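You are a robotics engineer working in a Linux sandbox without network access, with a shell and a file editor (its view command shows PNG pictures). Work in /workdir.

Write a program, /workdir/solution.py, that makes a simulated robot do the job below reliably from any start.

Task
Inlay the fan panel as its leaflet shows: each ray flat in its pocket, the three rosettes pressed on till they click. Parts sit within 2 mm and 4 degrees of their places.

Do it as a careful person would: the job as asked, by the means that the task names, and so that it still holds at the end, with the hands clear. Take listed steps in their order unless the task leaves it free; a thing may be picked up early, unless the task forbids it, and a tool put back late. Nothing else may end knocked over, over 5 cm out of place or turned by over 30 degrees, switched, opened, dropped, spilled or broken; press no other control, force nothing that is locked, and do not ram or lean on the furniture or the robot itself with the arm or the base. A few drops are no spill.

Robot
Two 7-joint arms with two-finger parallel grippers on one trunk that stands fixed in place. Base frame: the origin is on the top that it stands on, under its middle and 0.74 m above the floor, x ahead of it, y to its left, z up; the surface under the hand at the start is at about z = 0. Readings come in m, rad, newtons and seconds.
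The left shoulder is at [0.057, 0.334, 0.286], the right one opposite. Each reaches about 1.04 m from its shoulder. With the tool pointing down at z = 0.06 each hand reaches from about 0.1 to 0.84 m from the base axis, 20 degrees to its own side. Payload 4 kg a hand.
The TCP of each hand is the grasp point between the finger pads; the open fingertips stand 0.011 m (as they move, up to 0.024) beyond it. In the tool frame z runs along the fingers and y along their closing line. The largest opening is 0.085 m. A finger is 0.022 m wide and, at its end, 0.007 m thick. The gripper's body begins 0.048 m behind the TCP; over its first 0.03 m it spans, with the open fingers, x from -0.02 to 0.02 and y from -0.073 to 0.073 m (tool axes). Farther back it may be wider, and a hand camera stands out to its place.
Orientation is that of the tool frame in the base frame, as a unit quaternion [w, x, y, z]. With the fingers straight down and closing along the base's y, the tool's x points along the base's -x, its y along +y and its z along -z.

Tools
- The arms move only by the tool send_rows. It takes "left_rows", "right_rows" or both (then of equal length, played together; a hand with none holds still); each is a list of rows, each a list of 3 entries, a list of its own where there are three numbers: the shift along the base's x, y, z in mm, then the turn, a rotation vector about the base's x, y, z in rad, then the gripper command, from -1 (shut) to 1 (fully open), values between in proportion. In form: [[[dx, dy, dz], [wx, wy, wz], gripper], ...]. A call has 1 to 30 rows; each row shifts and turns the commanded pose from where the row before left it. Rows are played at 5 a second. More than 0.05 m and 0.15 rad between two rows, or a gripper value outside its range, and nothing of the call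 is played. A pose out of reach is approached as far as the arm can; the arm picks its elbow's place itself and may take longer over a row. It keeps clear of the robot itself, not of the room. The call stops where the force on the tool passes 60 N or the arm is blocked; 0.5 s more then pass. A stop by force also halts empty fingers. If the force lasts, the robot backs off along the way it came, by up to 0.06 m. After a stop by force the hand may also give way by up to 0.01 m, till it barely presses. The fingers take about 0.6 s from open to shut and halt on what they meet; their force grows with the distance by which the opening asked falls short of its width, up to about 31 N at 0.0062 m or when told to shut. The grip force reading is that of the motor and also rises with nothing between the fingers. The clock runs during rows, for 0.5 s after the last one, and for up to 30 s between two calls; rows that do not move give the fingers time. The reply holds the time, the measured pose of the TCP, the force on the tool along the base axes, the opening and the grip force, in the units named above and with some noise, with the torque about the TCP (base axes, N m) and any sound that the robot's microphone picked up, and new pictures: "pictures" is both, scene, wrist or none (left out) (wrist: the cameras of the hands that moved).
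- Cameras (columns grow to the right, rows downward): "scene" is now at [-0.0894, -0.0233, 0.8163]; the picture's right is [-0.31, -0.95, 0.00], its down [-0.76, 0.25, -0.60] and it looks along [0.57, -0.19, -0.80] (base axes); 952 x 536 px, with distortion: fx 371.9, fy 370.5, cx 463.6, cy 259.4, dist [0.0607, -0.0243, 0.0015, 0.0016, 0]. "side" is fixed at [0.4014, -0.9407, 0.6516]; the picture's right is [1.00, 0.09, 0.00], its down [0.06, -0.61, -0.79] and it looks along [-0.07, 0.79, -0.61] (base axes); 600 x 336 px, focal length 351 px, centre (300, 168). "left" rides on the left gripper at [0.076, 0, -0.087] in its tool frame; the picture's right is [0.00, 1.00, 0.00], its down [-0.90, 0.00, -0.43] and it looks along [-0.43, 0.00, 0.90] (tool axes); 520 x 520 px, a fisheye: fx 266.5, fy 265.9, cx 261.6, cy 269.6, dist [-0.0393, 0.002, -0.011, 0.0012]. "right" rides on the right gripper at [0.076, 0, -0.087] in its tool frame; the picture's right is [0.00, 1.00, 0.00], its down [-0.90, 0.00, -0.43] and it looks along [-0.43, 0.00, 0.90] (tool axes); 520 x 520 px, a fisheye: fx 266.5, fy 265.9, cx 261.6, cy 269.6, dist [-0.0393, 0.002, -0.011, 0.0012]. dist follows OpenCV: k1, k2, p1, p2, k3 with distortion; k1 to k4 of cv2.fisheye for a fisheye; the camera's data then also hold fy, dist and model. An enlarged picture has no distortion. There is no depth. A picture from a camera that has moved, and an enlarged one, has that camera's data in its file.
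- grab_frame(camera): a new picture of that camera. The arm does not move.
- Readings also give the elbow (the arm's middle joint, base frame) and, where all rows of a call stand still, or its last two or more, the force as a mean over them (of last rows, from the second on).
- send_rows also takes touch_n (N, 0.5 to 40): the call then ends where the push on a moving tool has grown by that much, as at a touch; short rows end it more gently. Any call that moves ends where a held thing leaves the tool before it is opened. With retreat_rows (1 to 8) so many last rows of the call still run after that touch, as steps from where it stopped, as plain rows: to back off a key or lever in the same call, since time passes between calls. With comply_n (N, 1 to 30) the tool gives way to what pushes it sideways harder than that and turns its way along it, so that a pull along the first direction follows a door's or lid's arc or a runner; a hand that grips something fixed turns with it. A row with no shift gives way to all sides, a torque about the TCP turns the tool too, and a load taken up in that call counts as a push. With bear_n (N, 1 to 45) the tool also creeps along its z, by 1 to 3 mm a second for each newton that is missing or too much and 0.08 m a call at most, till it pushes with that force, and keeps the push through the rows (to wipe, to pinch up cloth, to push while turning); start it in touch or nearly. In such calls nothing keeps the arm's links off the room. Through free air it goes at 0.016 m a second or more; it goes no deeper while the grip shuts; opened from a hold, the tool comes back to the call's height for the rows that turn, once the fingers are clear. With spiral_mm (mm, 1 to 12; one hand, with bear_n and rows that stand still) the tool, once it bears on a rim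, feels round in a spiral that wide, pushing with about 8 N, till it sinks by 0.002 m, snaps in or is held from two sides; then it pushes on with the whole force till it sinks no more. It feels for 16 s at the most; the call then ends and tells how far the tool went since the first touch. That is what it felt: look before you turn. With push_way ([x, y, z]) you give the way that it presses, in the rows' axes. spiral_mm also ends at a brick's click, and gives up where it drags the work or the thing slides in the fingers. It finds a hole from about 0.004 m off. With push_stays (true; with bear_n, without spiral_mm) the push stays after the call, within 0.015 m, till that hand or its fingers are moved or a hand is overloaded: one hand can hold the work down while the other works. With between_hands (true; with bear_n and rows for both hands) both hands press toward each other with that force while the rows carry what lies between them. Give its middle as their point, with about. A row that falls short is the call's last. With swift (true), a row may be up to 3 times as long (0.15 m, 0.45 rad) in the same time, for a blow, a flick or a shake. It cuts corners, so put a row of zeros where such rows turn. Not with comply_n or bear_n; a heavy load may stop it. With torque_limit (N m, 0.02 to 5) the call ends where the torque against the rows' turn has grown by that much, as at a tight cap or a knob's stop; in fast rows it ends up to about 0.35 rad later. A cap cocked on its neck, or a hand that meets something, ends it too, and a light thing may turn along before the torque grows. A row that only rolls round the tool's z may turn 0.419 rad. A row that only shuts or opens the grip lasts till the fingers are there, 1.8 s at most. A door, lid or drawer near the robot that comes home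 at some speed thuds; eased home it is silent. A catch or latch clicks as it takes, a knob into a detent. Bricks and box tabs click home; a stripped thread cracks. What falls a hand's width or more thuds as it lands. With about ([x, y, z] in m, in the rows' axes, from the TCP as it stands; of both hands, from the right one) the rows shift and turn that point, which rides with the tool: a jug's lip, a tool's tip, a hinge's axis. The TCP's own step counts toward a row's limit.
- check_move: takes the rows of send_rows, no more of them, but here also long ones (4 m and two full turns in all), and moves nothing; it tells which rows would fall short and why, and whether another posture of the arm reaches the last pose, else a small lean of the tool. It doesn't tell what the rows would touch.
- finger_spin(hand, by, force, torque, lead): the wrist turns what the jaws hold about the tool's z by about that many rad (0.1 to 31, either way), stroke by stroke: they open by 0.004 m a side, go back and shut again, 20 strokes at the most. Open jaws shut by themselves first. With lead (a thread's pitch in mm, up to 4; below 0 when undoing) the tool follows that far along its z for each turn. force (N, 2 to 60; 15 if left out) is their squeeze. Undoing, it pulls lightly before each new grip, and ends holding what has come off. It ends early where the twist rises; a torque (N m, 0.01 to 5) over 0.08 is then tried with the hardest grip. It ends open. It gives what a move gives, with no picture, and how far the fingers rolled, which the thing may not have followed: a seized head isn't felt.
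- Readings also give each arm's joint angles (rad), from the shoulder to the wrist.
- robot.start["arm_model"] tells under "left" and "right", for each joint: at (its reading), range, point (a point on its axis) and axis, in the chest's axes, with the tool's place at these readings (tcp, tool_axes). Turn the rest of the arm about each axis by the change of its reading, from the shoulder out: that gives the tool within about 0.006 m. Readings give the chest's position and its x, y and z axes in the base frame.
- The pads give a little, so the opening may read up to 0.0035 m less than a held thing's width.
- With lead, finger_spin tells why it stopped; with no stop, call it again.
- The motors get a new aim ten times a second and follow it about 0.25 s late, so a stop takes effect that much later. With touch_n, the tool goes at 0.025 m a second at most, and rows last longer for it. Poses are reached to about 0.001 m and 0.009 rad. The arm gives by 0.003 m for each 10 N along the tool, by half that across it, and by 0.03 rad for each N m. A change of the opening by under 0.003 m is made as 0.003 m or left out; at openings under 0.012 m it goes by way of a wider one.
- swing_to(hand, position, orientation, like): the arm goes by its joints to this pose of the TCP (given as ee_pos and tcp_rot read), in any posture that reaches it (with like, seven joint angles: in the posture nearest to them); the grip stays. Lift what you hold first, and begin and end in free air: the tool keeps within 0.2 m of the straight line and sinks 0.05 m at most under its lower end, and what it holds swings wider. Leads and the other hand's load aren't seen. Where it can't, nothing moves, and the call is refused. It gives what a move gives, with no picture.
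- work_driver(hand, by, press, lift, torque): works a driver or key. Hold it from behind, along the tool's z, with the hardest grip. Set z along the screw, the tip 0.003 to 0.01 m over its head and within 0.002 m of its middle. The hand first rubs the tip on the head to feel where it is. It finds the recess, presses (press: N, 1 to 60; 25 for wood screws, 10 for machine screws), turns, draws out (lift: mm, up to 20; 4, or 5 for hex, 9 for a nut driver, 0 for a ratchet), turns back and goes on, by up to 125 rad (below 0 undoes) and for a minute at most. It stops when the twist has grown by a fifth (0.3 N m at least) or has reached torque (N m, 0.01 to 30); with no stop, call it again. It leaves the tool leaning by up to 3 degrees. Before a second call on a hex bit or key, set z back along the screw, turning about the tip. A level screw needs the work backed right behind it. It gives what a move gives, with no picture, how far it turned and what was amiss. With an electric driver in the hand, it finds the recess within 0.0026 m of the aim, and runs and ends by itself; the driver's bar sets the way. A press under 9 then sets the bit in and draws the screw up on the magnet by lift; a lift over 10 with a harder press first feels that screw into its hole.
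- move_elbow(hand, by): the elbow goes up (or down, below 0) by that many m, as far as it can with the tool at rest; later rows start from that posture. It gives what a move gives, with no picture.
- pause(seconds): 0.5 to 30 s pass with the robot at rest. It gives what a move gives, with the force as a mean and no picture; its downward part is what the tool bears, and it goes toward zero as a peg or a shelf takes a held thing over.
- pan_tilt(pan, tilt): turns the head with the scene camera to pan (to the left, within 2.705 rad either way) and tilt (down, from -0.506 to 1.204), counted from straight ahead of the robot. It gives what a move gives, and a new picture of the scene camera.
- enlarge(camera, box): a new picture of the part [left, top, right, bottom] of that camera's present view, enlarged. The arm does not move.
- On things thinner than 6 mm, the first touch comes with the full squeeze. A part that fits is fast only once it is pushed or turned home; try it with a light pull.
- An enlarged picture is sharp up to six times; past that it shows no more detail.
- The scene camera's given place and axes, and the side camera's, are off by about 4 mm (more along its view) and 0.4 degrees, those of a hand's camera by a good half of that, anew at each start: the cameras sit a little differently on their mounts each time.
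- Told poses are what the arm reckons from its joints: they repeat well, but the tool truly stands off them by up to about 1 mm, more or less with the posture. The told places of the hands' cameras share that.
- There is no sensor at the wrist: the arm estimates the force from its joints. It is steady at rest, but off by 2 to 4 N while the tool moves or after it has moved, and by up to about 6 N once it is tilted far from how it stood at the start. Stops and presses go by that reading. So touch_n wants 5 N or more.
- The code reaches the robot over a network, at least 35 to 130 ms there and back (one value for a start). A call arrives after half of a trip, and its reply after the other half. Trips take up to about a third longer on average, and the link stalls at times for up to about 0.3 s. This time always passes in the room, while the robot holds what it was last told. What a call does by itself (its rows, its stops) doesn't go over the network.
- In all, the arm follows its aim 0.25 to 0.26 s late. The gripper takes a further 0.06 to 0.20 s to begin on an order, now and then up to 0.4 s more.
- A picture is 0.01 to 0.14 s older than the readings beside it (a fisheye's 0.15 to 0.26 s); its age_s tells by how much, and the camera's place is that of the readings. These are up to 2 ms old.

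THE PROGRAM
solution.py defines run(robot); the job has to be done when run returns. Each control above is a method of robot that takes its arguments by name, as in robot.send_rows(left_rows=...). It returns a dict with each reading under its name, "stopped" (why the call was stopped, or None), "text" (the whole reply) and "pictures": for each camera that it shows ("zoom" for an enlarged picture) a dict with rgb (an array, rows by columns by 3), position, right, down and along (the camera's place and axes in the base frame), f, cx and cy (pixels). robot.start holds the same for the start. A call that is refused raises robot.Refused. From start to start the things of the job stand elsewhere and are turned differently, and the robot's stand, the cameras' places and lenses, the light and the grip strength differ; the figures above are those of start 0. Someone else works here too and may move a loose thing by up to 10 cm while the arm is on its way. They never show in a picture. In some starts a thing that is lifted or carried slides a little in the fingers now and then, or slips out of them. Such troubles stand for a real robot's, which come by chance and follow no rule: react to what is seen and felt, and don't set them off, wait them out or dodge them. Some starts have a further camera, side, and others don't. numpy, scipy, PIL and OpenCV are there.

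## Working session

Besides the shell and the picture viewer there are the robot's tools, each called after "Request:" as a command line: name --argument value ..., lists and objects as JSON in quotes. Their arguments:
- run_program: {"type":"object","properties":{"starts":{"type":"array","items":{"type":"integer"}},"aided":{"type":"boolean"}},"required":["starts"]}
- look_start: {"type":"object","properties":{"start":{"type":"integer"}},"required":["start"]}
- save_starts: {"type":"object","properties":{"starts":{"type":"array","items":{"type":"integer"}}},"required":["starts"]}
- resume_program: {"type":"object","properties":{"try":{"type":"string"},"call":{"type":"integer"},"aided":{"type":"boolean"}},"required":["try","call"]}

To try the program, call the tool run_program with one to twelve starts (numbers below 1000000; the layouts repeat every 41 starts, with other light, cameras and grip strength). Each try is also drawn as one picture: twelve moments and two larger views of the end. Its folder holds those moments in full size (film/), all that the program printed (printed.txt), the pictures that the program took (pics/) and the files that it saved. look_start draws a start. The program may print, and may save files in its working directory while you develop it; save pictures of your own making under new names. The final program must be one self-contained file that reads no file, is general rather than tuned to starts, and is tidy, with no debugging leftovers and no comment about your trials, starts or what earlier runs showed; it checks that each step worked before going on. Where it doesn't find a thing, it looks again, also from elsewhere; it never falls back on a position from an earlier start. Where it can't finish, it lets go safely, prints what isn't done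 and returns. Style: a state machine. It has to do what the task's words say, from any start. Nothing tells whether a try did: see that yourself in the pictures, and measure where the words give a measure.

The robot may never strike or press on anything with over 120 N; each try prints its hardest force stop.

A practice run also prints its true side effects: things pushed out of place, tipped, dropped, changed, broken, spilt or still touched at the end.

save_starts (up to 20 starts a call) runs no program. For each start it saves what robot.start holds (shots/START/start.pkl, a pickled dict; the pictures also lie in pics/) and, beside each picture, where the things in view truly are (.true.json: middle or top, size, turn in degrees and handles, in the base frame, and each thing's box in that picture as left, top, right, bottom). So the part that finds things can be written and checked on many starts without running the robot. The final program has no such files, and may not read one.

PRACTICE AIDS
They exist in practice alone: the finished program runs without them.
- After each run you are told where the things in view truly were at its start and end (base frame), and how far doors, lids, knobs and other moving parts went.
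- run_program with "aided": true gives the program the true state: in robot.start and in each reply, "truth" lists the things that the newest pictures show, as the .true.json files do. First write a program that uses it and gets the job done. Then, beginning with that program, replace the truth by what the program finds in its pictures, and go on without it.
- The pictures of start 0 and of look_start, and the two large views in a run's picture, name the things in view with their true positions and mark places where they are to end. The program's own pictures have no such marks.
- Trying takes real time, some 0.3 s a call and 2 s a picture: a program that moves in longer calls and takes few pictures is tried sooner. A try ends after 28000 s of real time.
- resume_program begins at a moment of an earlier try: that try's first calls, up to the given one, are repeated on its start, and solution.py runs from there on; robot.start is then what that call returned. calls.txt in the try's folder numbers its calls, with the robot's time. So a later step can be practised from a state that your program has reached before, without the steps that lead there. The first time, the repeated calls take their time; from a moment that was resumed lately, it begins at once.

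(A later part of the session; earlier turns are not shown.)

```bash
    """A picture of a hand camera, with what is known to stand in the way masked out."""

    def __init__(self, picture, hand):
        self.lens = picture
        self.rgb = np.ascontiguousarray(picture["rgb"])
        self.told = camera_pose(picture)
        self.pose = self.told @ hand.camera_error
        self.inverse = inv(self.pose)
        self.colours = cv2.GaussianBlur(self.rgb.astype(np.float32) @ OPPONENT.T, (0, 0), 0.8)
        height, width = self.rgb.shape[:2]
        self.clear = np.zeros((height, width), np.uint8)
        self.clear[4:-4, 4:-4] = 1
        if picture.get("model") == "fisheye":
            rows, columns = np.ogrid[:height, :width]
            self.clear[np.hypot(columns - picture["cx"], rows - picture["cy"]) > 0.93 * picture["f"]] = 0
        self.hide(gripper_solids(hand.pose, hand.opening))

    def pixels(self, points):
        return project(self.lens, put(self.inverse, points))

    def pick(self, image, pixels):
        """The image's values at these pixels; 0 outside of it."""
        height, width = image.shape[:2]
        columns, rows = np.rint(pixels).astype(int).T
        inside = (columns >= 0) & (columns < width) & (rows >= 0) & (rows < height)
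        return image[rows.clip(0, height - 1), columns.clip(0, width - 1)] * inside

    def cover(self, solids):
        mask = np.zeros_like(self.clear)
        for solid in solids:
            hull = cv2.convexHull(np.rint(self.pixels(solid).clip(-4000, 4000) * 4).astype(np.int32))
            cv2.fillConvexPoly(mask, hull, 1, shift=2)
        return mask

    def hide(self, solids, margin=3):
        grown = cv2.dilate(self.cover(solids), np.ones((2 * margin + 1,) * 2, np.uint8))
        self.clear[grown > 0] = 0

    def across(self, pose, points, directions):
        """Where points of a line appear, and the line's normal there."""
        at = self.pixels(put(pose, points))
        step = directions / norm(directions, axis=1, keepdims=True) * 0.05
        tangent = self.pixels(put(pose, points + step)) - at
        return at, tangent[:, ::-1] * (1, -1) / (norm(tangent, axis=1, keepdims=True) + 1e-12)

    def seek(self, at, normal, polarity, reach):
        """Offset and strength of the best edge along each normal; polarity is its step in brightness."""
        offsets = np.arange(-reach - 1, reach + 1.01, 0.5)
        tangent = normal[:, ::-1] * (-1, 1)
        grid = (at[:, None, None] + offsets[:, None, None] * normal[:, None, None]
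                + np.arange(-2, 3)[:, None] * tangent[:, None, None]).reshape(len(at), -1, 2)
        profile = cv2.remap(self.colours, grid.astype(np.float32), None, cv2.INTER_CUBIC,
                            borderMode=cv2.BORDER_REPLICATE).reshape(len(at), -1, 5, 3).mean(2)
        slope, offsets = profile[:, 2:] - profile[:, :-2], offsets[1:-1]
        size = np.where(polarity[:, None] == 0, norm(slope, axis=2), (slope[..., 0] * polarity[:, None]).clip(0))
        before, peak, after = size[:, :-2], size[:, 1:-1], size[:, 2:]
        merit = peak * (peak > before) * (peak >= after) * np.exp(-0.5 * (offsets[1:-1] / reach) ** 2)
        best = np.arange(len(at)), merit.argmax(1)
        fine = 0.25 * (before - after)[best] / np.minimum((before - 2 * peak + after)[best], -1e-6)
        return offsets[1:-1][best[1]] + fine.clip(-0.5, 0.5), merit[best]

    def from_above(self, z):
        """The picture laid on the level z: colours, where they count, and each cell's place."""
        span = np.arange(-1.1, 1.1, CELL / (self.pose[2, 3] - z)) * (self.pose[2, 3] - z)
        xs, ys = np.meshgrid(span + self.pose[0, 3], span + self.pose[1, 3])
        places = np.stack([xs, ys, np.full_like(xs, z)], -1)
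        grid = self.pixels(places).astype(np.float32)
        rgb = cv2.remap(cv2.GaussianBlur(self.rgb, (0, 0), 0.7), grid, None, cv2.INTER_LINEAR)
        return rgb, cv2.remap(self.clear, grid, None, cv2.INTER_NEAREST).astype(np.float32), places


def fit(view, edges, start, spread, reaches):
    """Move a pose till its edges lie on the picture's, held to the start by the spread of each axis.

    Gives the pose and the share of the visible outline that has an edge under it.
    """
    pose, support = start, 0.0
    prior = np.diag(1 / np.square(spread, dtype=float))
    for reach in reaches:
        samples = edges(view, pose)
        at, normal = view.across(pose, samples[:, :3], samples[:, 3:6])
        seen = view.pick(view.clear, at) > 0
        if seen.sum() < 25:
            return start, 0.0
        samples, at, normal = samples[seen], at[seen], normal[seen]
        offset, strength = view.seek(at, normal, samples[:, 6], reach)
        slopes = np.stack([((view.pixels(put(pose @ frame(nudge[:3], nudge[3:]), samples[:, :3])) - at)
                            * normal).sum(1) / 1e-4 for nudge in 1e-4 * np.eye(6)], 1)
        drift = inv(start) @ pose
        pull = prior @ np.r_[drift[:3, 3], turn_of(drift)]
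        step = np.zeros(6)
        for scale in np.maximum(reach * np.array([1, 0.5, 0.3, 0.2, 0.2]), 0.4):
            weight = samples[:, 7] * np.minimum(strength / 8, 1) / (1 + ((offset - slopes @ step) / scale) ** 2)
            weighted = slopes.T * weight / max(1.0, scale) ** 2
            step = np.linalg.solve(weighted @ slopes + prior, weighted @ offset - pull)
        pose = pose @ frame(step[:3], step[3:])
        hits = (np.abs(offset - slopes @ step) < 0.9) & (strength > 2.5)
        support = np.average(hits, weights=samples[:, 7] ** 3)
    return pose, support


def matches(mask, valid, outline, angles, cell, border):
    """For each cell, how well the outline set there encloses the mask, and at which of the angles."""
    half = int((norm(outline, axis=1).max() + border) / cell) + 2
    best, turned = np.full(mask.shape, -1, np.float32), np.zeros(mask.shape)
    for angle in angles:
        corners = put(level(yaw=angle), layers((outline, 0)))[:, :2] / cell + half
        inside = cv2.fillPoly(np.zeros((2 * half + 1,) * 2, np.uint8), [np.rint(corners * 8).astype(np.int32)],
                              1, shift=3)
        distance = cv2.distanceTransform(1 - inside, cv2.DIST_L2, 3) * cell
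        score = 0
        for sign, area in ((1, inside > 0), (-1, (distance > cell) & (distance <= border))):
            kernel = area.astype(np.float32) / area.sum()
            seen, hit = (cv2.filter2D(image, -1, kernel, borderType=cv2.BORDER_CONSTANT)
                         for image in (valid, mask * valid))
            score = score + sign * hit / np.maximum(seen, 0.85 if sign > 0 else 0.3)
        turned[score > best] = angle
        best = np.maximum(best, score)
    return best, turned


def fit_panel(view, guess, reaches=(6, 4, 2, 2), spread=(20, 20, 1.5, 0.004, 0.004, 0.1)):
    """The panel's pose near the guess, or None."""
    pose, support = fit(view, lambda *_: PANEL_EDGES, guess, spread, reaches)
    return pose if support > 0.6 else None


def find_panel(view):
    """The panel's pose wherever it lies in the view, or None."""
    rgb, valid, places = (image[::2, ::2] for image in view.from_above(PANEL_TOP))
    warmth = tones(rgb)[..., 1:].sum(-1)
    wooden = np.clip((warmth - np.percentile(warmth[valid > 0], 15) - 0.2) / 0.15, 0, 1).astype(np.float32)
    score, turned = matches(wooden, np.ascontiguousarray(valid), PANEL_OUTLINE - PANEL_MIDDLE[:2],
                            np.radians(np.arange(0, 360, 4)), 2 * CELL, 16)
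    cell = np.unravel_index(score.argmax(), score.shape)
    guess = level(*places[cell], turned[cell]) @ frame(np.negative(PANEL_MIDDLE))
    return fit_panel(view, guess, (10, 8, 6, 4, 2, 2), (20, 20, 5, 0.01, 0.01, 0.1))


def find_leaflet(views, oak):
    """The middle of the leaflet's foot, a wide edge with paper behind it and none before, or None."""
    best = 0.45, None
    kernel = np.zeros((int(LEAFLET_WIDTH / CELL) | 1, 25), np.float32)
    kernel[:, 14:] = 1 / kernel[:, 14:].size
    for view in views:
        rgb, valid, places = view.from_above(0)
        paper = likeness(rgb, oak)["paper"] * valid
        behind, before = (cv2.filter2D(paper, -1, side, borderType=cv2.BORDER_CONSTANT)
                          for side in (kernel, kernel[:, ::-1].copy()))
        score = behind - before
        cell = np.unravel_index(score.argmax(), score.shape)
        if score[cell] > best[0]:
            best = score[cell], places[cell]
    return best[1]


def wood_at(view, shape, pose, oak):
    """The material that the view shows on a part at this pose."""
    spots = np.vstack([layers((shape.outline * share, 10)) for share in (0.2, 0.35, 0.5, 0.65, 0.8)])
    pixels = view.pixels(put(pose, spots))
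    columns, rows = np.rint(pixels[view.pick(view.clear, pixels) > 0]).astype(int).T
    if len(rows) < 5:
        return None
    odds = likeness(np.median(view.rgb[rows, columns], 0), oak)
    return max(odds, key=odds.get)


def on_panel(panel, point, margin=0.0):
    x, y, _ = put(inv(panel), point)
    return cv2.pointPolygonTest(PANEL_OUTLINE.astype(np.float32), (x, y), True) > -margin


def find_parts(view, kinds, oak, panel):
    """The parts of these (shape, wood) kinds that a wide view shows."""
    rgb, valid, places = view.from_above(BOARD_TOP + 11)
    masks, parts = likeness(rgb, oak), []
    for shape, wood in kinds:
        angles = np.arange(0, 2 * np.pi, np.radians(6)) if shape is RAY else np.arange(4) * np.pi / 2 / shape.petals
        score, turned = matches(masks[wood], valid, shape.outline, angles, CELL, 10)
        for _ in range(8):
            cell = np.unravel_index(score.argmax(), score.shape)
            if score[cell] < 0.4:
                break
            middle, eye = places[cell], view.pose[:3, 3]
            ground = PANEL_TOP if on_panel(panel, middle) else BOARD_TOP
            middle = middle + (eye - middle) * (ground - BOARD_TOP) / (eye[2] - middle[2])
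            guess = level(*middle[:2], ground, turned[cell])
            pose, support = fit(view, shape.edges, guess, (10, 10, 4, 0.15, 0.1, 0.2), (6, 4, 3, 2, 2))
            if support > 0.55 and wood_at(view, shape, pose, oak) == wood:
                parts.append(Part(shape, wood, pose, support))
            score[norm(places - places[cell], axis=-1) < 28] = -1
    return parts


def fit_part(view, shape, guess, spread, edges=None):
    """Pose and support of a part near the guess in a close view; other tilts are tried if need be."""
    edges = edges or shape.edges
    scale = view.lens["f"] / put(view.inverse, guess[:3, 3])[2]
    reaches = [*np.rint(np.clip(scale * np.array([5, 3.5, 2, 1.2]), 3, 36)), 3, 2, 2]
    best = max((fit(view, edges, guess, spread, reaches[first:]) for first in (0, 3)), key=lambda tried: tried[1])
    for turn in ((0.35, 0, 0), (-0.35, 0, 0), (0, 0.15, 0), (0, -0.15, 0), (0, 0, 0.15), (0, 0, -0.15)):
        if best[1] > 0.85:
            break
        start = guess @ frame((0, 0, 8), turn) @ level(z=-8)
        best = max(best, fit(view, edges, start, spread, reaches), key=lambda tried: tried[1])
    return best


# ------------------------------------------------------------------ moving

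WRIST = (0, 0, -310)                        # the wrist's centre in the tool's frame
WRIST_RANGE = (252, 718)                    # its distances from the shoulder that the elbow allows
LANE_X = 330.0                              # out of the shoulders' dead zones, short of the leaflet
LEAFLET_WIDTH, LEAFLET_HEIGHT, LEAFLET_DEPTH, LEAFLET_SLOPE = 420.0, 265.0, 195.0, 0.6
COLUMNS = np.array([(15, 0, 58, 130), (60, 330, 52, 330), (60, -330, 52, 330)])     # x, y, radius, height
HAND_BALLS = np.array([(0, 0, 5, 22), (0, 35, -45, 30), (0, -35, -45, 30), (76, 0, -90, 28),
                       (-58, 0, -100, 28), (45, 0, -155, 50), (0, 0, -150, 48), (0, 0, -230, 48),
                       (0, 0, -310, 58)], float)


def clearance(tools, leaflet, load=None):
    """The least room between a hand at these poses, with its load, and the leaflet, wall and robot."""
    balls = HAND_BALLS if load is None else np.vstack([HAND_BALLS, np.c_[load, np.full(len(load), 5)]])
    x, y, z = np.concatenate([put(tool, balls[:, :3]) for tool in tools]).T
    rooms = [np.maximum(np.hypot(x - cx, y - cy) - radius, z - height) for cx, cy, radius, height in COLUMNS]
    if leaflet is not None:
        face = (leaflet[0] + LEAFLET_SLOPE * z - x) / np.hypot(1, LEAFLET_SLOPE)
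        rooms.append(np.max([face, np.abs(y - leaflet[1]) - LEAFLET_WIDTH / 2, z - LEAFLET_HEIGHT], 0))
        rooms.append(leaflet[0] + LEAFLET_DEPTH - x)
    return (np.min(rooms, 0) - np.tile(balls[:, 3], len(tools))).min()


class Hand:
    """One arm with its gripper and camera."""

    def __init__(self, robot, name):
        self.robot, self.name = robot, name
        self.side = 1 if name == "left" else -1
        self.shoulder = np.array([60.0, 330.0 * self.side, 286.0])
        self.camera_error = np.eye(4)
        self.oak = None
        self.parked = False
        self.grip = 1.0
        self.yaw = 0.0
        self.read(robot.start)
        self.lens = robot.start["pictures"].get(name) or robot.grab_frame(camera=name)["pictures"][name]
        self.mount = inv(self.pose) @ camera_pose(self.lens)

    def read(self, reply):
        self.reply = reply
        w, x, y, z = reply[f"{self.name}_tcp_rot"]
        self.pose = frame(1000 * np.array(reply[f"{self.name}_ee_pos"]), Rotation.from_quat((x, y, z, w)).as_rotvec())
        self.opening = 1000 * reply[f"{self.name}_grip_width"]
        self.yaw += wrap(self.split(self.pose)[1] - self.yaw)

    @staticmethod
    def split(pose):
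        """A tool pose as its lean from straight down (a rotation vector) and its yaw."""
        axis = np.cross((0, 0, -1), pose[:3, 2])
        lean = axis / max(norm(axis), 1e-12) * np.arccos(np.clip(-pose[2, 2], -1, 1))
        return lean, yaw_of(frame(turn=-lean) @ pose @ DOWN)

    def winding(self, pose):
        """The yaw by which to reach a pose, and how far that winds the wrist from mid-range."""
        x, y, _ = put(pose, WRIST) - self.shoulder
        middle = np.arctan2(y, x) + 2.7 * self.side
        wound = wrap(self.split(pose)[1] - middle)
        return middle + wound, abs(wound)

    def reaches(self, pose):
        return WRIST_RANGE[0] < norm(put(pose, WRIST) - self.shoulder) < WRIST_RANGE[1]

    def path(self, start, yaw, goals, step, swing=0.13):
        """Poses from the start through the goals, no more than step and swing apart, and the last yaw."""
        poses = []
        for goal in goals:
            (lean, _), (goal_lean, goal_yaw) = self.split(start), self.split(goal)
            turn = wrap(goal_yaw - yaw)
            if abs(turn) > 0.35:
                turn = self.winding(goal)[0] - yaw
            shift = goal[:3, 3] - start[:3, 3]
            count = int(max(norm(shift) / step, (abs(turn) + norm(goal_lean - lean)) / swing)) + 1
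            poses += [frame(start[:3, 3] + share * shift, lean + share * (goal_lean - lean))
                      @ level(yaw=yaw + share * turn) @ DOWN for share in np.arange(1, count + 1) / count]
            start, yaw = goal, yaw + turn
        return poses, yaw

    def route(self, start, yaw, goal, leaflet, load=None):
        """Goals that lead to a pose: straight, or by way of the free lane where that has more room."""
        def in_lane(pose):
            return level(x=LANE_X - pose[0, 3]) @ pose

        def merit(goals):
            poses = self.path(start, yaw, goals, 30, 0.25)[0]
            return min(clearance(poses, leaflet, load), 20) - 10 * sum(not self.reaches(pose) for pose in poses)

        return max(([goal], [in_lane(start), goal], [in_lane(goal), goal], [in_lane(start), in_lane(goal), goal]),
                   key=lambda goals: merit(goals) - len(goals))

    def rows(self, poses):
        return [[(after[:3, 3] - before[:3, 3]).tolist(), turn_of(after @ inv(before)).tolist(), self.grip]
                for before, after in zip([self.pose] + poses, poses)]

    def can_follow(self, goals):
        rows = self.rows(self.path(self.pose, self.yaw, goals, 400, 0.8)[0])
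        try:
            return "fall short" not in self.robot.check_move(**{f"{self.name}_rows": rows})["text"]
        except self.robot.Refused:
            return False

    def send(self, rows, **options):
        self.parked = False
        self.read(self.robot.send_rows(**{f"{self.name}_rows": rows}, **options))
        return self.reply["stopped"] is None

    def still(self, count):
        return [[[0, 0, 0], [0, 0, 0], self.grip]] * count

    def move(self, *goals, step=35, **options):
        """Go through the goals and come to rest; tells whether the hand arrived."""
        poses = self.path(self.pose, self.yaw, goals, step)[0]
        while poses:
            leg, poses = poses[:22], poses[22:]
            going = self.send(self.rows(leg) + self.still(0 if poses else 1), **options)
            distance, angle = gap(self.pose, leg[-1])
            if not going or distance > 6 or angle > 0.05:
                return False
        return True

    def open_to(self, opening):
        self.grip = float(np.clip(opening / 42.5 - 1, -1, 1))
        self.send(self.still(3))

    def wide_view(self):
        reply = self.robot.grab_frame(camera=self.name)
        self.read(reply)
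        return View(reply["pictures"][self.name], self)

    def close_view(self, shape, pose, margin):
        """An enlarged view of a part at this pose."""
        rim = shape.outline * (1 + margin / norm(shape.outline, axis=1, keepdims=True))
        points = put(pose, layers((rim, 0), (rim * 0.8, PART_HEIGHT)))
        pixels = project(self.lens, put(inv(self.pose @ self.mount @ self.camera_error), points))
        size = np.array(self.lens["rgb"].shape[1::-1])
        low = np.clip(pixels.min(0), 0, size - 60)
        high = np.clip(pixels.max(0), low + 50, size - 1)
        reply = self.robot.enlarge(camera=self.name, box=[int(value) for value in (*low, *high)])
        self.read(reply)
        return View(reply["pictures"]["zoom"], self)


def calibrate(sightings):
    """The camera's error on its mount, and the panel's pose, from (told camera pose, panel in camera) pairs.

    The third value is the largest disagreement that is left between the sightings.
    """
    marks = layers((circle(0, 60, 110, 6), PANEL_TOP))
    first = sightings[0][0] @ sightings[0][1]

    def unpack(values):
        return frame(values[:3], values[3:6]), level(*values[6:8], 0, values[8])

    def misfit(values):
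        error, panel = unpack(values)
        return np.concatenate([(put(told @ error @ seen, marks) - put(panel, marks)).ravel()
                               for told, seen in sightings] + [values[:6] * (0.1, 0.1, 0.1, 40, 40, 40)])

    solved = least_squares(misfit, np.r_[np.zeros(6), first[:2, 3], yaw_of(first)], x_scale="jac")
    return *unpack(solved.x), np.abs(solved.fun[:-6]).max()


# ------------------------------------------------------------------ the job

HOVER = 45.0                                # over a grip, for looking
CARRY_Z = 62.0                              # a carried part's underside clears all that is inlaid
LOOK_Z, PARK_Z = 240.0, 300.0
MOST_ATTEMPTS, MOST_STEPS = 7, 600
LYING = (15, 15, 6, 0.3, 0.2, 0.3)          # how far a fit may move a part that lies loose
HELD = (6, 6, 4, 0.15, 0.15, 0.15)          # and one between the fingers


class Stuck(Exception):
    """The job can't go on."""


@dataclass(eq=False)
class Plan:
    hand: Hand
    part: Part
    place: Place
    grip: np.ndarray        # the tool in the part's frame
    petal: int              # which of the place's poses the part is to take
    cost: float

    @property
    def pick(self):
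        return self.part.pose @ self.grip

    def home(self, panel):
        return self.place.poses(panel)[self.petal]


class Job:
    """The state machine: each state is a method that returns the next one, or None at the end."""

    def __init__(self, robot):
        self.robot = robot
        self.hands = [Hand(robot, "right"), Hand(robot, "left")]
        self.places = leaflet_places()
        self.panel = None
        self.leaflet = None
        self.loose = []
        self.plan = None
        self.holding = False
        self.searches = 0

    def run(self):
        state = self.find_panel
        try:
            for _ in range(MOST_STEPS):
                state = state()
                if state is None:
                    break
        except (Stuck, self.robot.Refused) as reason:
            print(f"Stopping: {reason}")
        self.let_go()
        missing = [place.name for place in self.places if not place.filled]
        print("Not done: " + ", ".join(missing) if missing else "The fan panel is inlaid.")

    # ---- helpers

    def travel(self, hand, goal, load=None):
        """Bring a hand to a pose, never lower on the way than at the higher end."""
        top = max(hand.pose[2, 3], goal[2, 3]) if load is not None else max(min(hand.pose[2, 3], 130), goal[2, 3], 105)
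        return hand.move(*self.way(hand, hand.pose, hand.yaw, goal, min(top, 130), load))

    def way(self, hand, start, yaw, goal, floor, load=None):
        """Goals from a start to a pose that cross the table with the TCP at the floor's height or over."""
        distance, angle = gap(start, goal)
        if distance < 25 and angle < 0.3:
            return [goal]
        up, over = (raised(pose, max(floor - pose[2, 3], 0)) for pose in (start, goal))
        goals = [up] + hand.route(up, yaw, over, self.leaflet, load) + [goal]
        return [pose for before, pose in zip([start] + goals, goals) if max(gap(before, pose)) > 0.01]

    def look_pose(self, hand, x, y, z=LOOK_Z, yaw=0.0):
        """A pose from which the hand's camera looks down on (x, y), or as near to that as it reaches."""
        pose = level(x, y, z, yaw) @ level(x=10) @ DOWN
        for _ in range(40):
            if hand.reaches(pose):
                break
            outward = (put(pose, WRIST) - hand.shoulder) * (1, 1, 0)
            pose = frame(outward / norm(outward) * (10 if norm(outward) < 400 else -10)) @ pose
        return pose

    def park(self, hand):
        if not hand.parked:
            self.travel(hand, level(380, 520 * hand.side, PARK_Z, np.clip(hand.yaw * hand.side, 1, 4) * hand.side) @ DOWN)
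            hand.parked = True

    def make_way_for(self, hand):
        for other in self.hands:
            if other is not hand:
                self.park(other)

    def panel_view(self, hand, extra=()):
        """A wide view in which the inlaid parts, and these further solids, are masked out."""
        view = hand.wide_view()
        view.hide([solid for place in self.places if place.filled
                   for solid in place.shape.solids(self.panel @ place.pose)] + list(extra), margin=2)
        return view

    def sight_panel(self, hand, extra=()):
        """Measure the panel anew from where the hand is; tells whether it was about where it had been."""
        panel = fit_panel(self.panel_view(hand, extra), level(*self.panel[:2, 3], 0, yaw_of(self.panel)))
        if panel is not None:
            self.panel = panel
        return panel is not None

    def search_panel(self, hands):
        """Look for the panel from one place after another."""
        for hand in hands:
            spots = [None] + [(x, y * hand.side) for y in (50, 220) for x in (330, 450)]
            for spot in spots:
                if spot is not None:
                    self.make_way_for(hand)
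                    self.travel(hand, self.look_pose(hand, *spot, PARK_Z, 0.4 * hand.side))
                panel = find_panel(hand.wide_view())
                if panel is not None:
                    self.panel = panel
                    return
        raise Stuck("the panel is not to be seen")

    def wanted(self):
        """The empty places of the leaflet's present step."""
        empty = [place for place in self.places if not place.filled]
        return [place for place in empty if place.step == min(other.step for other in empty)]

    def note_parts(self, hand):
        """Add what the hand's camera shows now to the loose parts."""
        kinds = {(place.shape, place.wood): None for place in self.places if not place.filled}
        for part in find_parts(hand.wide_view(), kinds, hand.oak, self.panel):
            middle = part.pose[:3, 3]
            if any(place.filled and place.shape is part.shape and place.miss(self.panel, part.pose)[0] < 15
                   for place in self.places):
                continue
            same = [other for other in self.loose if norm(other.pose[:2, 3] - middle[:2]) < 22]
            if all(part.support > other.support for other in same):
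                self.loose = [other for other in self.loose if other not in same] + [part]

    def strain(self, hand, pose, load=None):
        """The cost of a tool pose low over the work: infinite out of reach, high in a tight spot."""
        if not (hand.reaches(pose) and hand.reaches(raised(pose, HOVER))):
            return np.inf
        room = clearance([pose], self.leaflet, load)
        return 30 * max(hand.winding(pose)[1] - 2.3, 0) ** 2 + 1.5 * max(15 - room, 0)

    def plans(self, parts, places):
        """The ways to bring one of the parts to one of the places, the easiest first."""
        plans = []
        for hand in self.hands:
            for part in parts:
                across = hand.side * (part.pose[1, 3] - put(self.panel, PANEL_MIDDLE)[1]) < -150
                for lean, grip in part.shape.grips():
                    pick = part.pose @ grip
                    cost = self.strain(hand, pick) + abs(lean) + 0.5 * max(-lean, 0) + 7 * across
                    cost += 2 * (part.shape is RAY and grip[0, 0] > 0) + 0.3 * abs(hand.winding(pick)[0] - hand.yaw)
                    for place in places if cost < 60 else ():
                        for petal, home in enumerate(place.poses(self.panel)):
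                            turn = abs(hand.winding(home @ grip)[0] - hand.winding(pick)[0])
                            total = cost + self.strain(hand, home @ grip) + turn
                            if total < 80:
                                plans.append(Plan(hand, part, place, grip, petal, total))
        return sorted(plans, key=lambda plan: plan.cost)

    def first_workable(self, plans):
        """The first plan whose whole way the arm can follow, or None."""
        refused = []
        for plan in plans:
            hand = plan.hand
            if any(other.hand is hand and gap(other.pick, plan.pick)[1] < 0.05 and other.part is plan.part
                   and gap(other.home(self.panel), plan.home(self.panel))[1] < 1.2 for other in refused):
                continue
            self.make_way_for(hand)
            goals = self.way(hand, hand.pose, hand.yaw, raised(plan.pick, HOVER), 105) + [plan.pick]
            yaw = hand.path(hand.pose, hand.yaw, goals, 400, 0.8)[1]
            end = plan.home(self.panel) @ plan.grip
            goals += self.way(hand, plan.pick, yaw, end, CARRY_Z + plan.grip[2, 3], self.load(plan))
            if hand.can_follow(goals):
                return plan
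            refused.append(plan)
            if len(refused) == 30:
                break
        return None

    @staticmethod
    def load(plan):
        """The held part's outline in the tool's frame."""
        return put(inv(plan.grip), layers((plan.part.shape.outline, 5)))

    def sight_held(self):
        """Measure how the part sits in the fingers; tells whether it is still there."""
        plan = self.plan
        hand, shape = plan.hand, plan.part.shape
        if hand.opening < 8:
            return False
        view = hand.close_view(shape, hand.pose @ inv(plan.grip), 7)
        pose, support = fit_part(view, shape, hand.pose @ inv(plan.grip), HELD)
        if support > 0.55:
            plan.grip = inv(pose) @ hand.pose
        return support > 0.55

    def release(self):
        """Open the fingers just clear of the handle and rise."""
        hand = self.plan.hand
        hand.open_to(max(hand.opening, self.plan.part.shape.width) + 7)
        self.holding = False
        hand.move(raised(hand.pose, 16), raised(hand.pose, HOVER), step=12)

    def set_down(self):
        """Put the held part down on whatever is under it."""
        hand = self.plan.hand
        underside = (hand.pose @ inv(self.plan.grip))[2, 3]
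        hand.move(raised(hand.pose, -max(underside, 0)), step=4, touch_n=6)
        self.plan.part.pose = hand.pose @ inv(self.plan.grip)
        self.release()

    def let_go(self):
        if self.holding:
            self.set_down()
        for hand in self.hands:
            self.park(hand)

    # ---- states

    def find_panel(self):
        self.search_panel(self.hands)
        return self.calibrate_cameras

    def calibrate_cameras(self):
        """Each hand sights the panel from three sides, which tells how its camera sits on its mount."""
        for hand in self.hands:
            self.make_way_for(hand)
            for _ in range(3):
                x, y, _ = put(self.panel, PANEL_MIDDLE)
                views, sightings = [], []
                for aside, z, yaw in ((0, LOOK_Z, 0.4), (110, 170, 1.6), (0, LOOK_Z, 3.1)):
                    self.travel(hand, self.look_pose(hand, x, y + aside * hand.side, z, yaw * hand.side))
                    views.append(hand.wide_view())
                    panel = fit_panel(views[-1], self.panel, (8, 6, 4, 2, 2), (20, 20, 8, 0.02, 0.02, 0.1))
                    if panel is None:
                        self.search_panel([hand])
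                        break
                    sightings.append((views[-1].told, views[-1].inverse @ panel))
                else:
                    error, panel, misfit = calibrate(sightings)
                    if misfit < 1.5:
                        break
            else:
                raise Stuck(f"the {hand.name} camera's views of the panel disagree")
            hand.camera_error, self.panel = error, panel
            spots = views[0].pixels(put(panel, layers((inset(PANEL_OUTLINE[:61], 7)[2:-2], PANEL_TOP))))
            columns, rows = np.rint(spots[views[0].pick(views[0].clear, spots) > 0]).astype(int).T
            hand.oak = np.median(tones(views[0].rgb[rows, columns]), 0)
            if self.leaflet is None:
                self.leaflet = find_leaflet(views, hand.oak)
        return self.survey

    def survey(self):
        """Look over both sides of the panel, and over the panel itself if that is not enough."""
        self.searches += 1
        if self.searches > 4:
            raise Stuck(f"no part for the {self.wanted()[0].name} is in sight and in reach")
        self.loose = []
        _, middle, _ = put(self.panel, PANEL_MIDDLE)
        for hand in sorted(self.hands, key=lambda hand: hand.parked):
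            self.make_way_for(hand)
            hand.open_to(85)
            spots = [(300, 360), (460, 360)]
            if self.searches > 1:
                spots = [(330, 60), (470, 130), (480, 440), (300, 480), (250, 250)]
            for x, aside in spots:
                yaw = hand.side * (0.3 if self.searches < 3 else 1.2 * (self.searches - 2))
                self.travel(hand, self.look_pose(hand, x, middle + aside * hand.side, yaw=yaw))
                self.note_parts(hand)
        return self.choose

    def choose(self):
        """Pick the part, place, hand and grip for the next move of the leaflet's present step."""
        places = self.wanted()
        if not places:
            return None
        parts = [part for part in self.loose if (part.shape, part.wood) == (places[0].shape, places[0].wood)]
        self.plan = self.first_workable(self.plans(parts, places))
        if self.plan is None:
            return self.survey
        self.plan.place.attempts += 1
        if self.plan.place.attempts > MOST_ATTEMPTS:
            raise Stuck(f"the {self.plan.place.name} won't go home")
        return self.approach

    def approach(self):
        """Hover over the part and measure it, till hand and part agree."""
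        for _ in range(4):
            plan = self.plan
            hand, part = plan.hand, plan.part
            hand.grip = (part.shape.width + 18) / 42.5 - 1
            if not self.travel(hand, raised(plan.pick, HOVER)):
                return self.choose
            view = hand.close_view(part.shape, part.pose, 14)
            pose, support = fit_part(view, part.shape, part.pose, LYING)
            if support < 0.6 or wood_at(view, part.shape, pose, hand.oak) != part.wood:
                return self.look_around
            distance, angle = gap(part.pose, pose)
            part.pose = pose
            if distance < 6 and angle < 0.09 and hand.can_follow([plan.pick]):
                return self.grasp
            self.plan = self.first_workable(self.plans([part], [plan.place]))
            if self.plan is None:
                self.loose.remove(part)
                return self.choose
        return self.choose

    def look_around(self):
        """The part is not where it was thought to be: look over that neighbourhood again."""
        hand, part = self.plan.hand, self.plan.part
        x, y = part.pose[:2, 3]
        self.loose = [other for other in self.loose if other is not part]
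        hand.grip = 1.0
        self.travel(hand, self.look_pose(hand, x, y, yaw=hand.yaw))
        self.note_parts(hand)
        return self.choose

    def grasp(self):
        plan = self.plan
        hand, shape = plan.hand, plan.part.shape
        hand.move(raised(plan.pick, 15), step=15)
        hand.move(plan.pick, step=5, touch_n=8)
        if gap(hand.pose, plan.pick)[0] < 3:
            hand.open_to(0)
            self.holding = True
            if abs(hand.opening - shape.width) < 4 and self.sight_held():
                return self.carry
        self.release()
        return self.approach

    def carry(self):
        """Bring the part over its place."""
        plan = self.plan
        hand, home = plan.hand, plan.home(self.panel)
        goal = raised(home, CARRY_Z - home[2, 3]) @ plan.grip
        arrived = self.travel(hand, goal, self.load(plan))
        if not self.sight_held():
            return self.lost
        if not arrived:
            self.set_down()
            return self.choose
        return self.align

    def lost(self):
        """The part has left the fingers, or can't be made out in them."""
        hand = self.plan.hand
        self.plan.part.pose = hand.pose @ inv(self.plan.grip)
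        if hand.opening > 8:
            self.set_down()
        self.holding = False
        return self.look_around

    def align(self):
        """Lower the part to just over its place, measuring both from there, till they line up."""
        plan = self.plan
        hand, shape = plan.hand, plan.part.shape
        height = 13 if shape is RAY else PEG_HEIGHT + 4
        for _ in range(6):
            if not self.sight_panel(hand, shape.solids(hand.pose @ inv(plan.grip))):
                return self.refind_panel
            goal = raised(plan.home(self.panel), height) @ plan.grip
            distance, angle = gap(hand.pose, goal)
            if distance < 1.5 and angle < 0.015:
                return self.lay_in if shape is RAY else self.press_on
            if norm((goal - hand.pose)[:2, 3]) > 3 or angle > 0.04:
                hand.move(raised(goal, max(hand.pose[2, 3] - goal[2, 3], 12)), step=15)
            hand.move(goal, step=12)
            if not self.sight_held():
                return self.lost
        return self.carry

    def refind_panel(self):
        hand = self.plan.hand
        hand.move(raised(hand.pose, 100))
        self.search_panel([hand])
        return self.carry

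    def lay_in(self):
        """Lower the ray onto the floor of its pocket."""
        plan = self.plan
        hand, goal = plan.hand, plan.home(self.panel) @ plan.grip
        hand.move(raised(goal, 9), step=4)
        hand.move(raised(goal, -0.5), step=3, touch_n=8)
        if hand.pose[2, 3] - goal[2, 3] > 3:
            hand.move(raised(hand.pose, 20), step=10)
            return self.retry
        self.release()
        return self.check

    def press_on(self):
        """Set the rosette on its peg and press till it clicks."""
        plan = self.plan
        hand, goal = plan.hand, plan.home(self.panel) @ plan.grip
        hand.move(raised(goal, PEG_HEIGHT + 1.5), step=3)
        hand.move(goal, step=3, touch_n=8)
        hand.send(hand.still(8), bear_n=30, push_way=[0, 0, -1])
        print(hand.reply["text"])
        self.release()
        return self.check

    def retry(self):
        self.plan.place.attempts += 1
        if self.plan.place.attempts > MOST_ATTEMPTS:
            raise Stuck(f"the {self.plan.place.name} won't go home")
        return self.align if self.sight_held() else self.lost

    def check(self):
        """See whether the part that was let go sits in its place."""
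        plan = self.plan
        hand, part, place = plan.hand, plan.part, plan.place
        home = plan.home(self.panel)
        self.sight_panel(hand, part.shape.solids(home))

        def proud_edges(view, pose):
            samples = part.shape.edges(view, pose)
            return samples[put(pose, samples[:, :3])[:, 2] > PANEL_TOP + 1] if part.shape is RAY else samples

        view = hand.close_view(part.shape, home, 8)
        part.pose, support = fit_part(view, part.shape, plan.home(self.panel), HELD, proud_edges)
        sideways, upward, angle = place.miss(self.panel, part.pose)
        print(f"{place.name}: {sideways:.1f} mm aside, {upward:.1f} mm up, {np.degrees(angle):.1f} degrees off")
        if support < 0.55:
            return self.look_around
        if sideways < 1.6 and upward < 1.6 and angle < np.radians(3):
            place.filled = True
            self.loose.remove(part)
            self.searches = 0
        return self.choose


def run(robot):
    Job(robot).run()
E
sed -i 's/^from scipy.spatial.transform import Rotation/from scipy.optimize import least_squares\nfrom scipy.spatial.transform import Rotation/' main.py
cat > dev/t_start.py <<'E'
import sys; sys.path.insert(0,'/workdir')
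from tools import *
import main as M, time
from main import *
class R:
    def __init__(s,st): s.start=st
tot=dict(miss=0,false=0,n=0)
for s in [int(a) for a in sys.argv[1:]] or list(range(45))+[82,83,123]:
    st=load(s); T=truth(s); pan=[x for x in T if x['name']=='fan panel'][0]
    tp=level(pan['centre'][0]*1000,pan['centre'][1]*1000,0,np.radians(pan['yaw']))@level(0,-61)
    out=f'{s} '
    for name in('right','left'):
        h=Hand(R(st),name); v=View(st['pictures'][name],h); t=time.time(); p=find_panel(v)
        out+=f'| {name[0]} '+('none' if p is None else '%.1f %.1f'%(gap(p,tp)[0],np.degrees(gap(p,tp)[1])))
        spots=v.pixels(put(tp,layers((inset(PANEL_OUTLINE[:61],7)[2:-2],PANEL_TOP)))); ok=v.pick(v.clear,spots)>0
        if ok.sum()<8: continue
        c,r=np.rint(spots[ok]).astype(int).T; oak=np.median(tones(v.rgb[r,c]),0)
        parts=find_parts(v,{(q.shape,q.wood):0 for q in leaflet_places()},oak,tp)
        used=set()
        for x in T:
            if not(x['name'].endswith('ray') or x['name'].endswith('rosette')): continue
            sh=RAY if 'ray' in x['name'] else LARGE if 'large' in x['name'] else SMALL
            wood=x['name'].split()[0] if sh is RAY else 'cherry' if sh is LARGE else 'walnut'
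            P=level(*(np.array(x['centre'])*1000-[0,0,11.5]),np.radians(x['yaw']))
            m=[q for q in parts if q.shape is sh and q.wood==wood and norm((q.pose-P)[:2,3])<10 and abs(wrap(yaw_of(q.pose)-yaw_of(P),2*np.pi/sh.petals))<(.2 if sh is RAY else 1)]
            used|=set(map(id,m))
            vis=v.pick(v.clear,v.pixels(put(P,layers((sh.outline,10))))).all() and norm((P-v.pose)[:2,3])<.8*v.pose[2,3]
            if vis:
                tot['n']+=1
                if not m: tot['miss']+=1; out+=f" MISS {x['name']} {x['centre']} {x['tilt']}"
        for q in parts:
            if id(q) not in used: tot['false']+=1; out+=f' FALSE {q.wood} {q.shape.name} {q.pose[:3,3].round()} {q.support:.2f}'
    if 'MISS' in out or 'FALSE' in out or 'r none' in out: print(out)
print(tot,time.time()-t)
E
python3 dev/t_start.py
```

```text
Still running in the background as job /tmp/bash_jobs.1000/b425206f2a38 (pid 1706).
```

```bash
cd /workdir; J=/tmp/bash_jobs.1000/b425206f2a38; cat $J/stdout | tail -40; cat $J/stderr | tail; cat $J/rc; ps aux | grep python | head; wc -l main.py
```

```text
agent     1867  0.0  0.0   4320  2680 ?        S    06:28   0:00 grep python
1091 main.pycat: /tmp/bash_jobs.1000/b425206f2a38/rc: No such file or directory
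```

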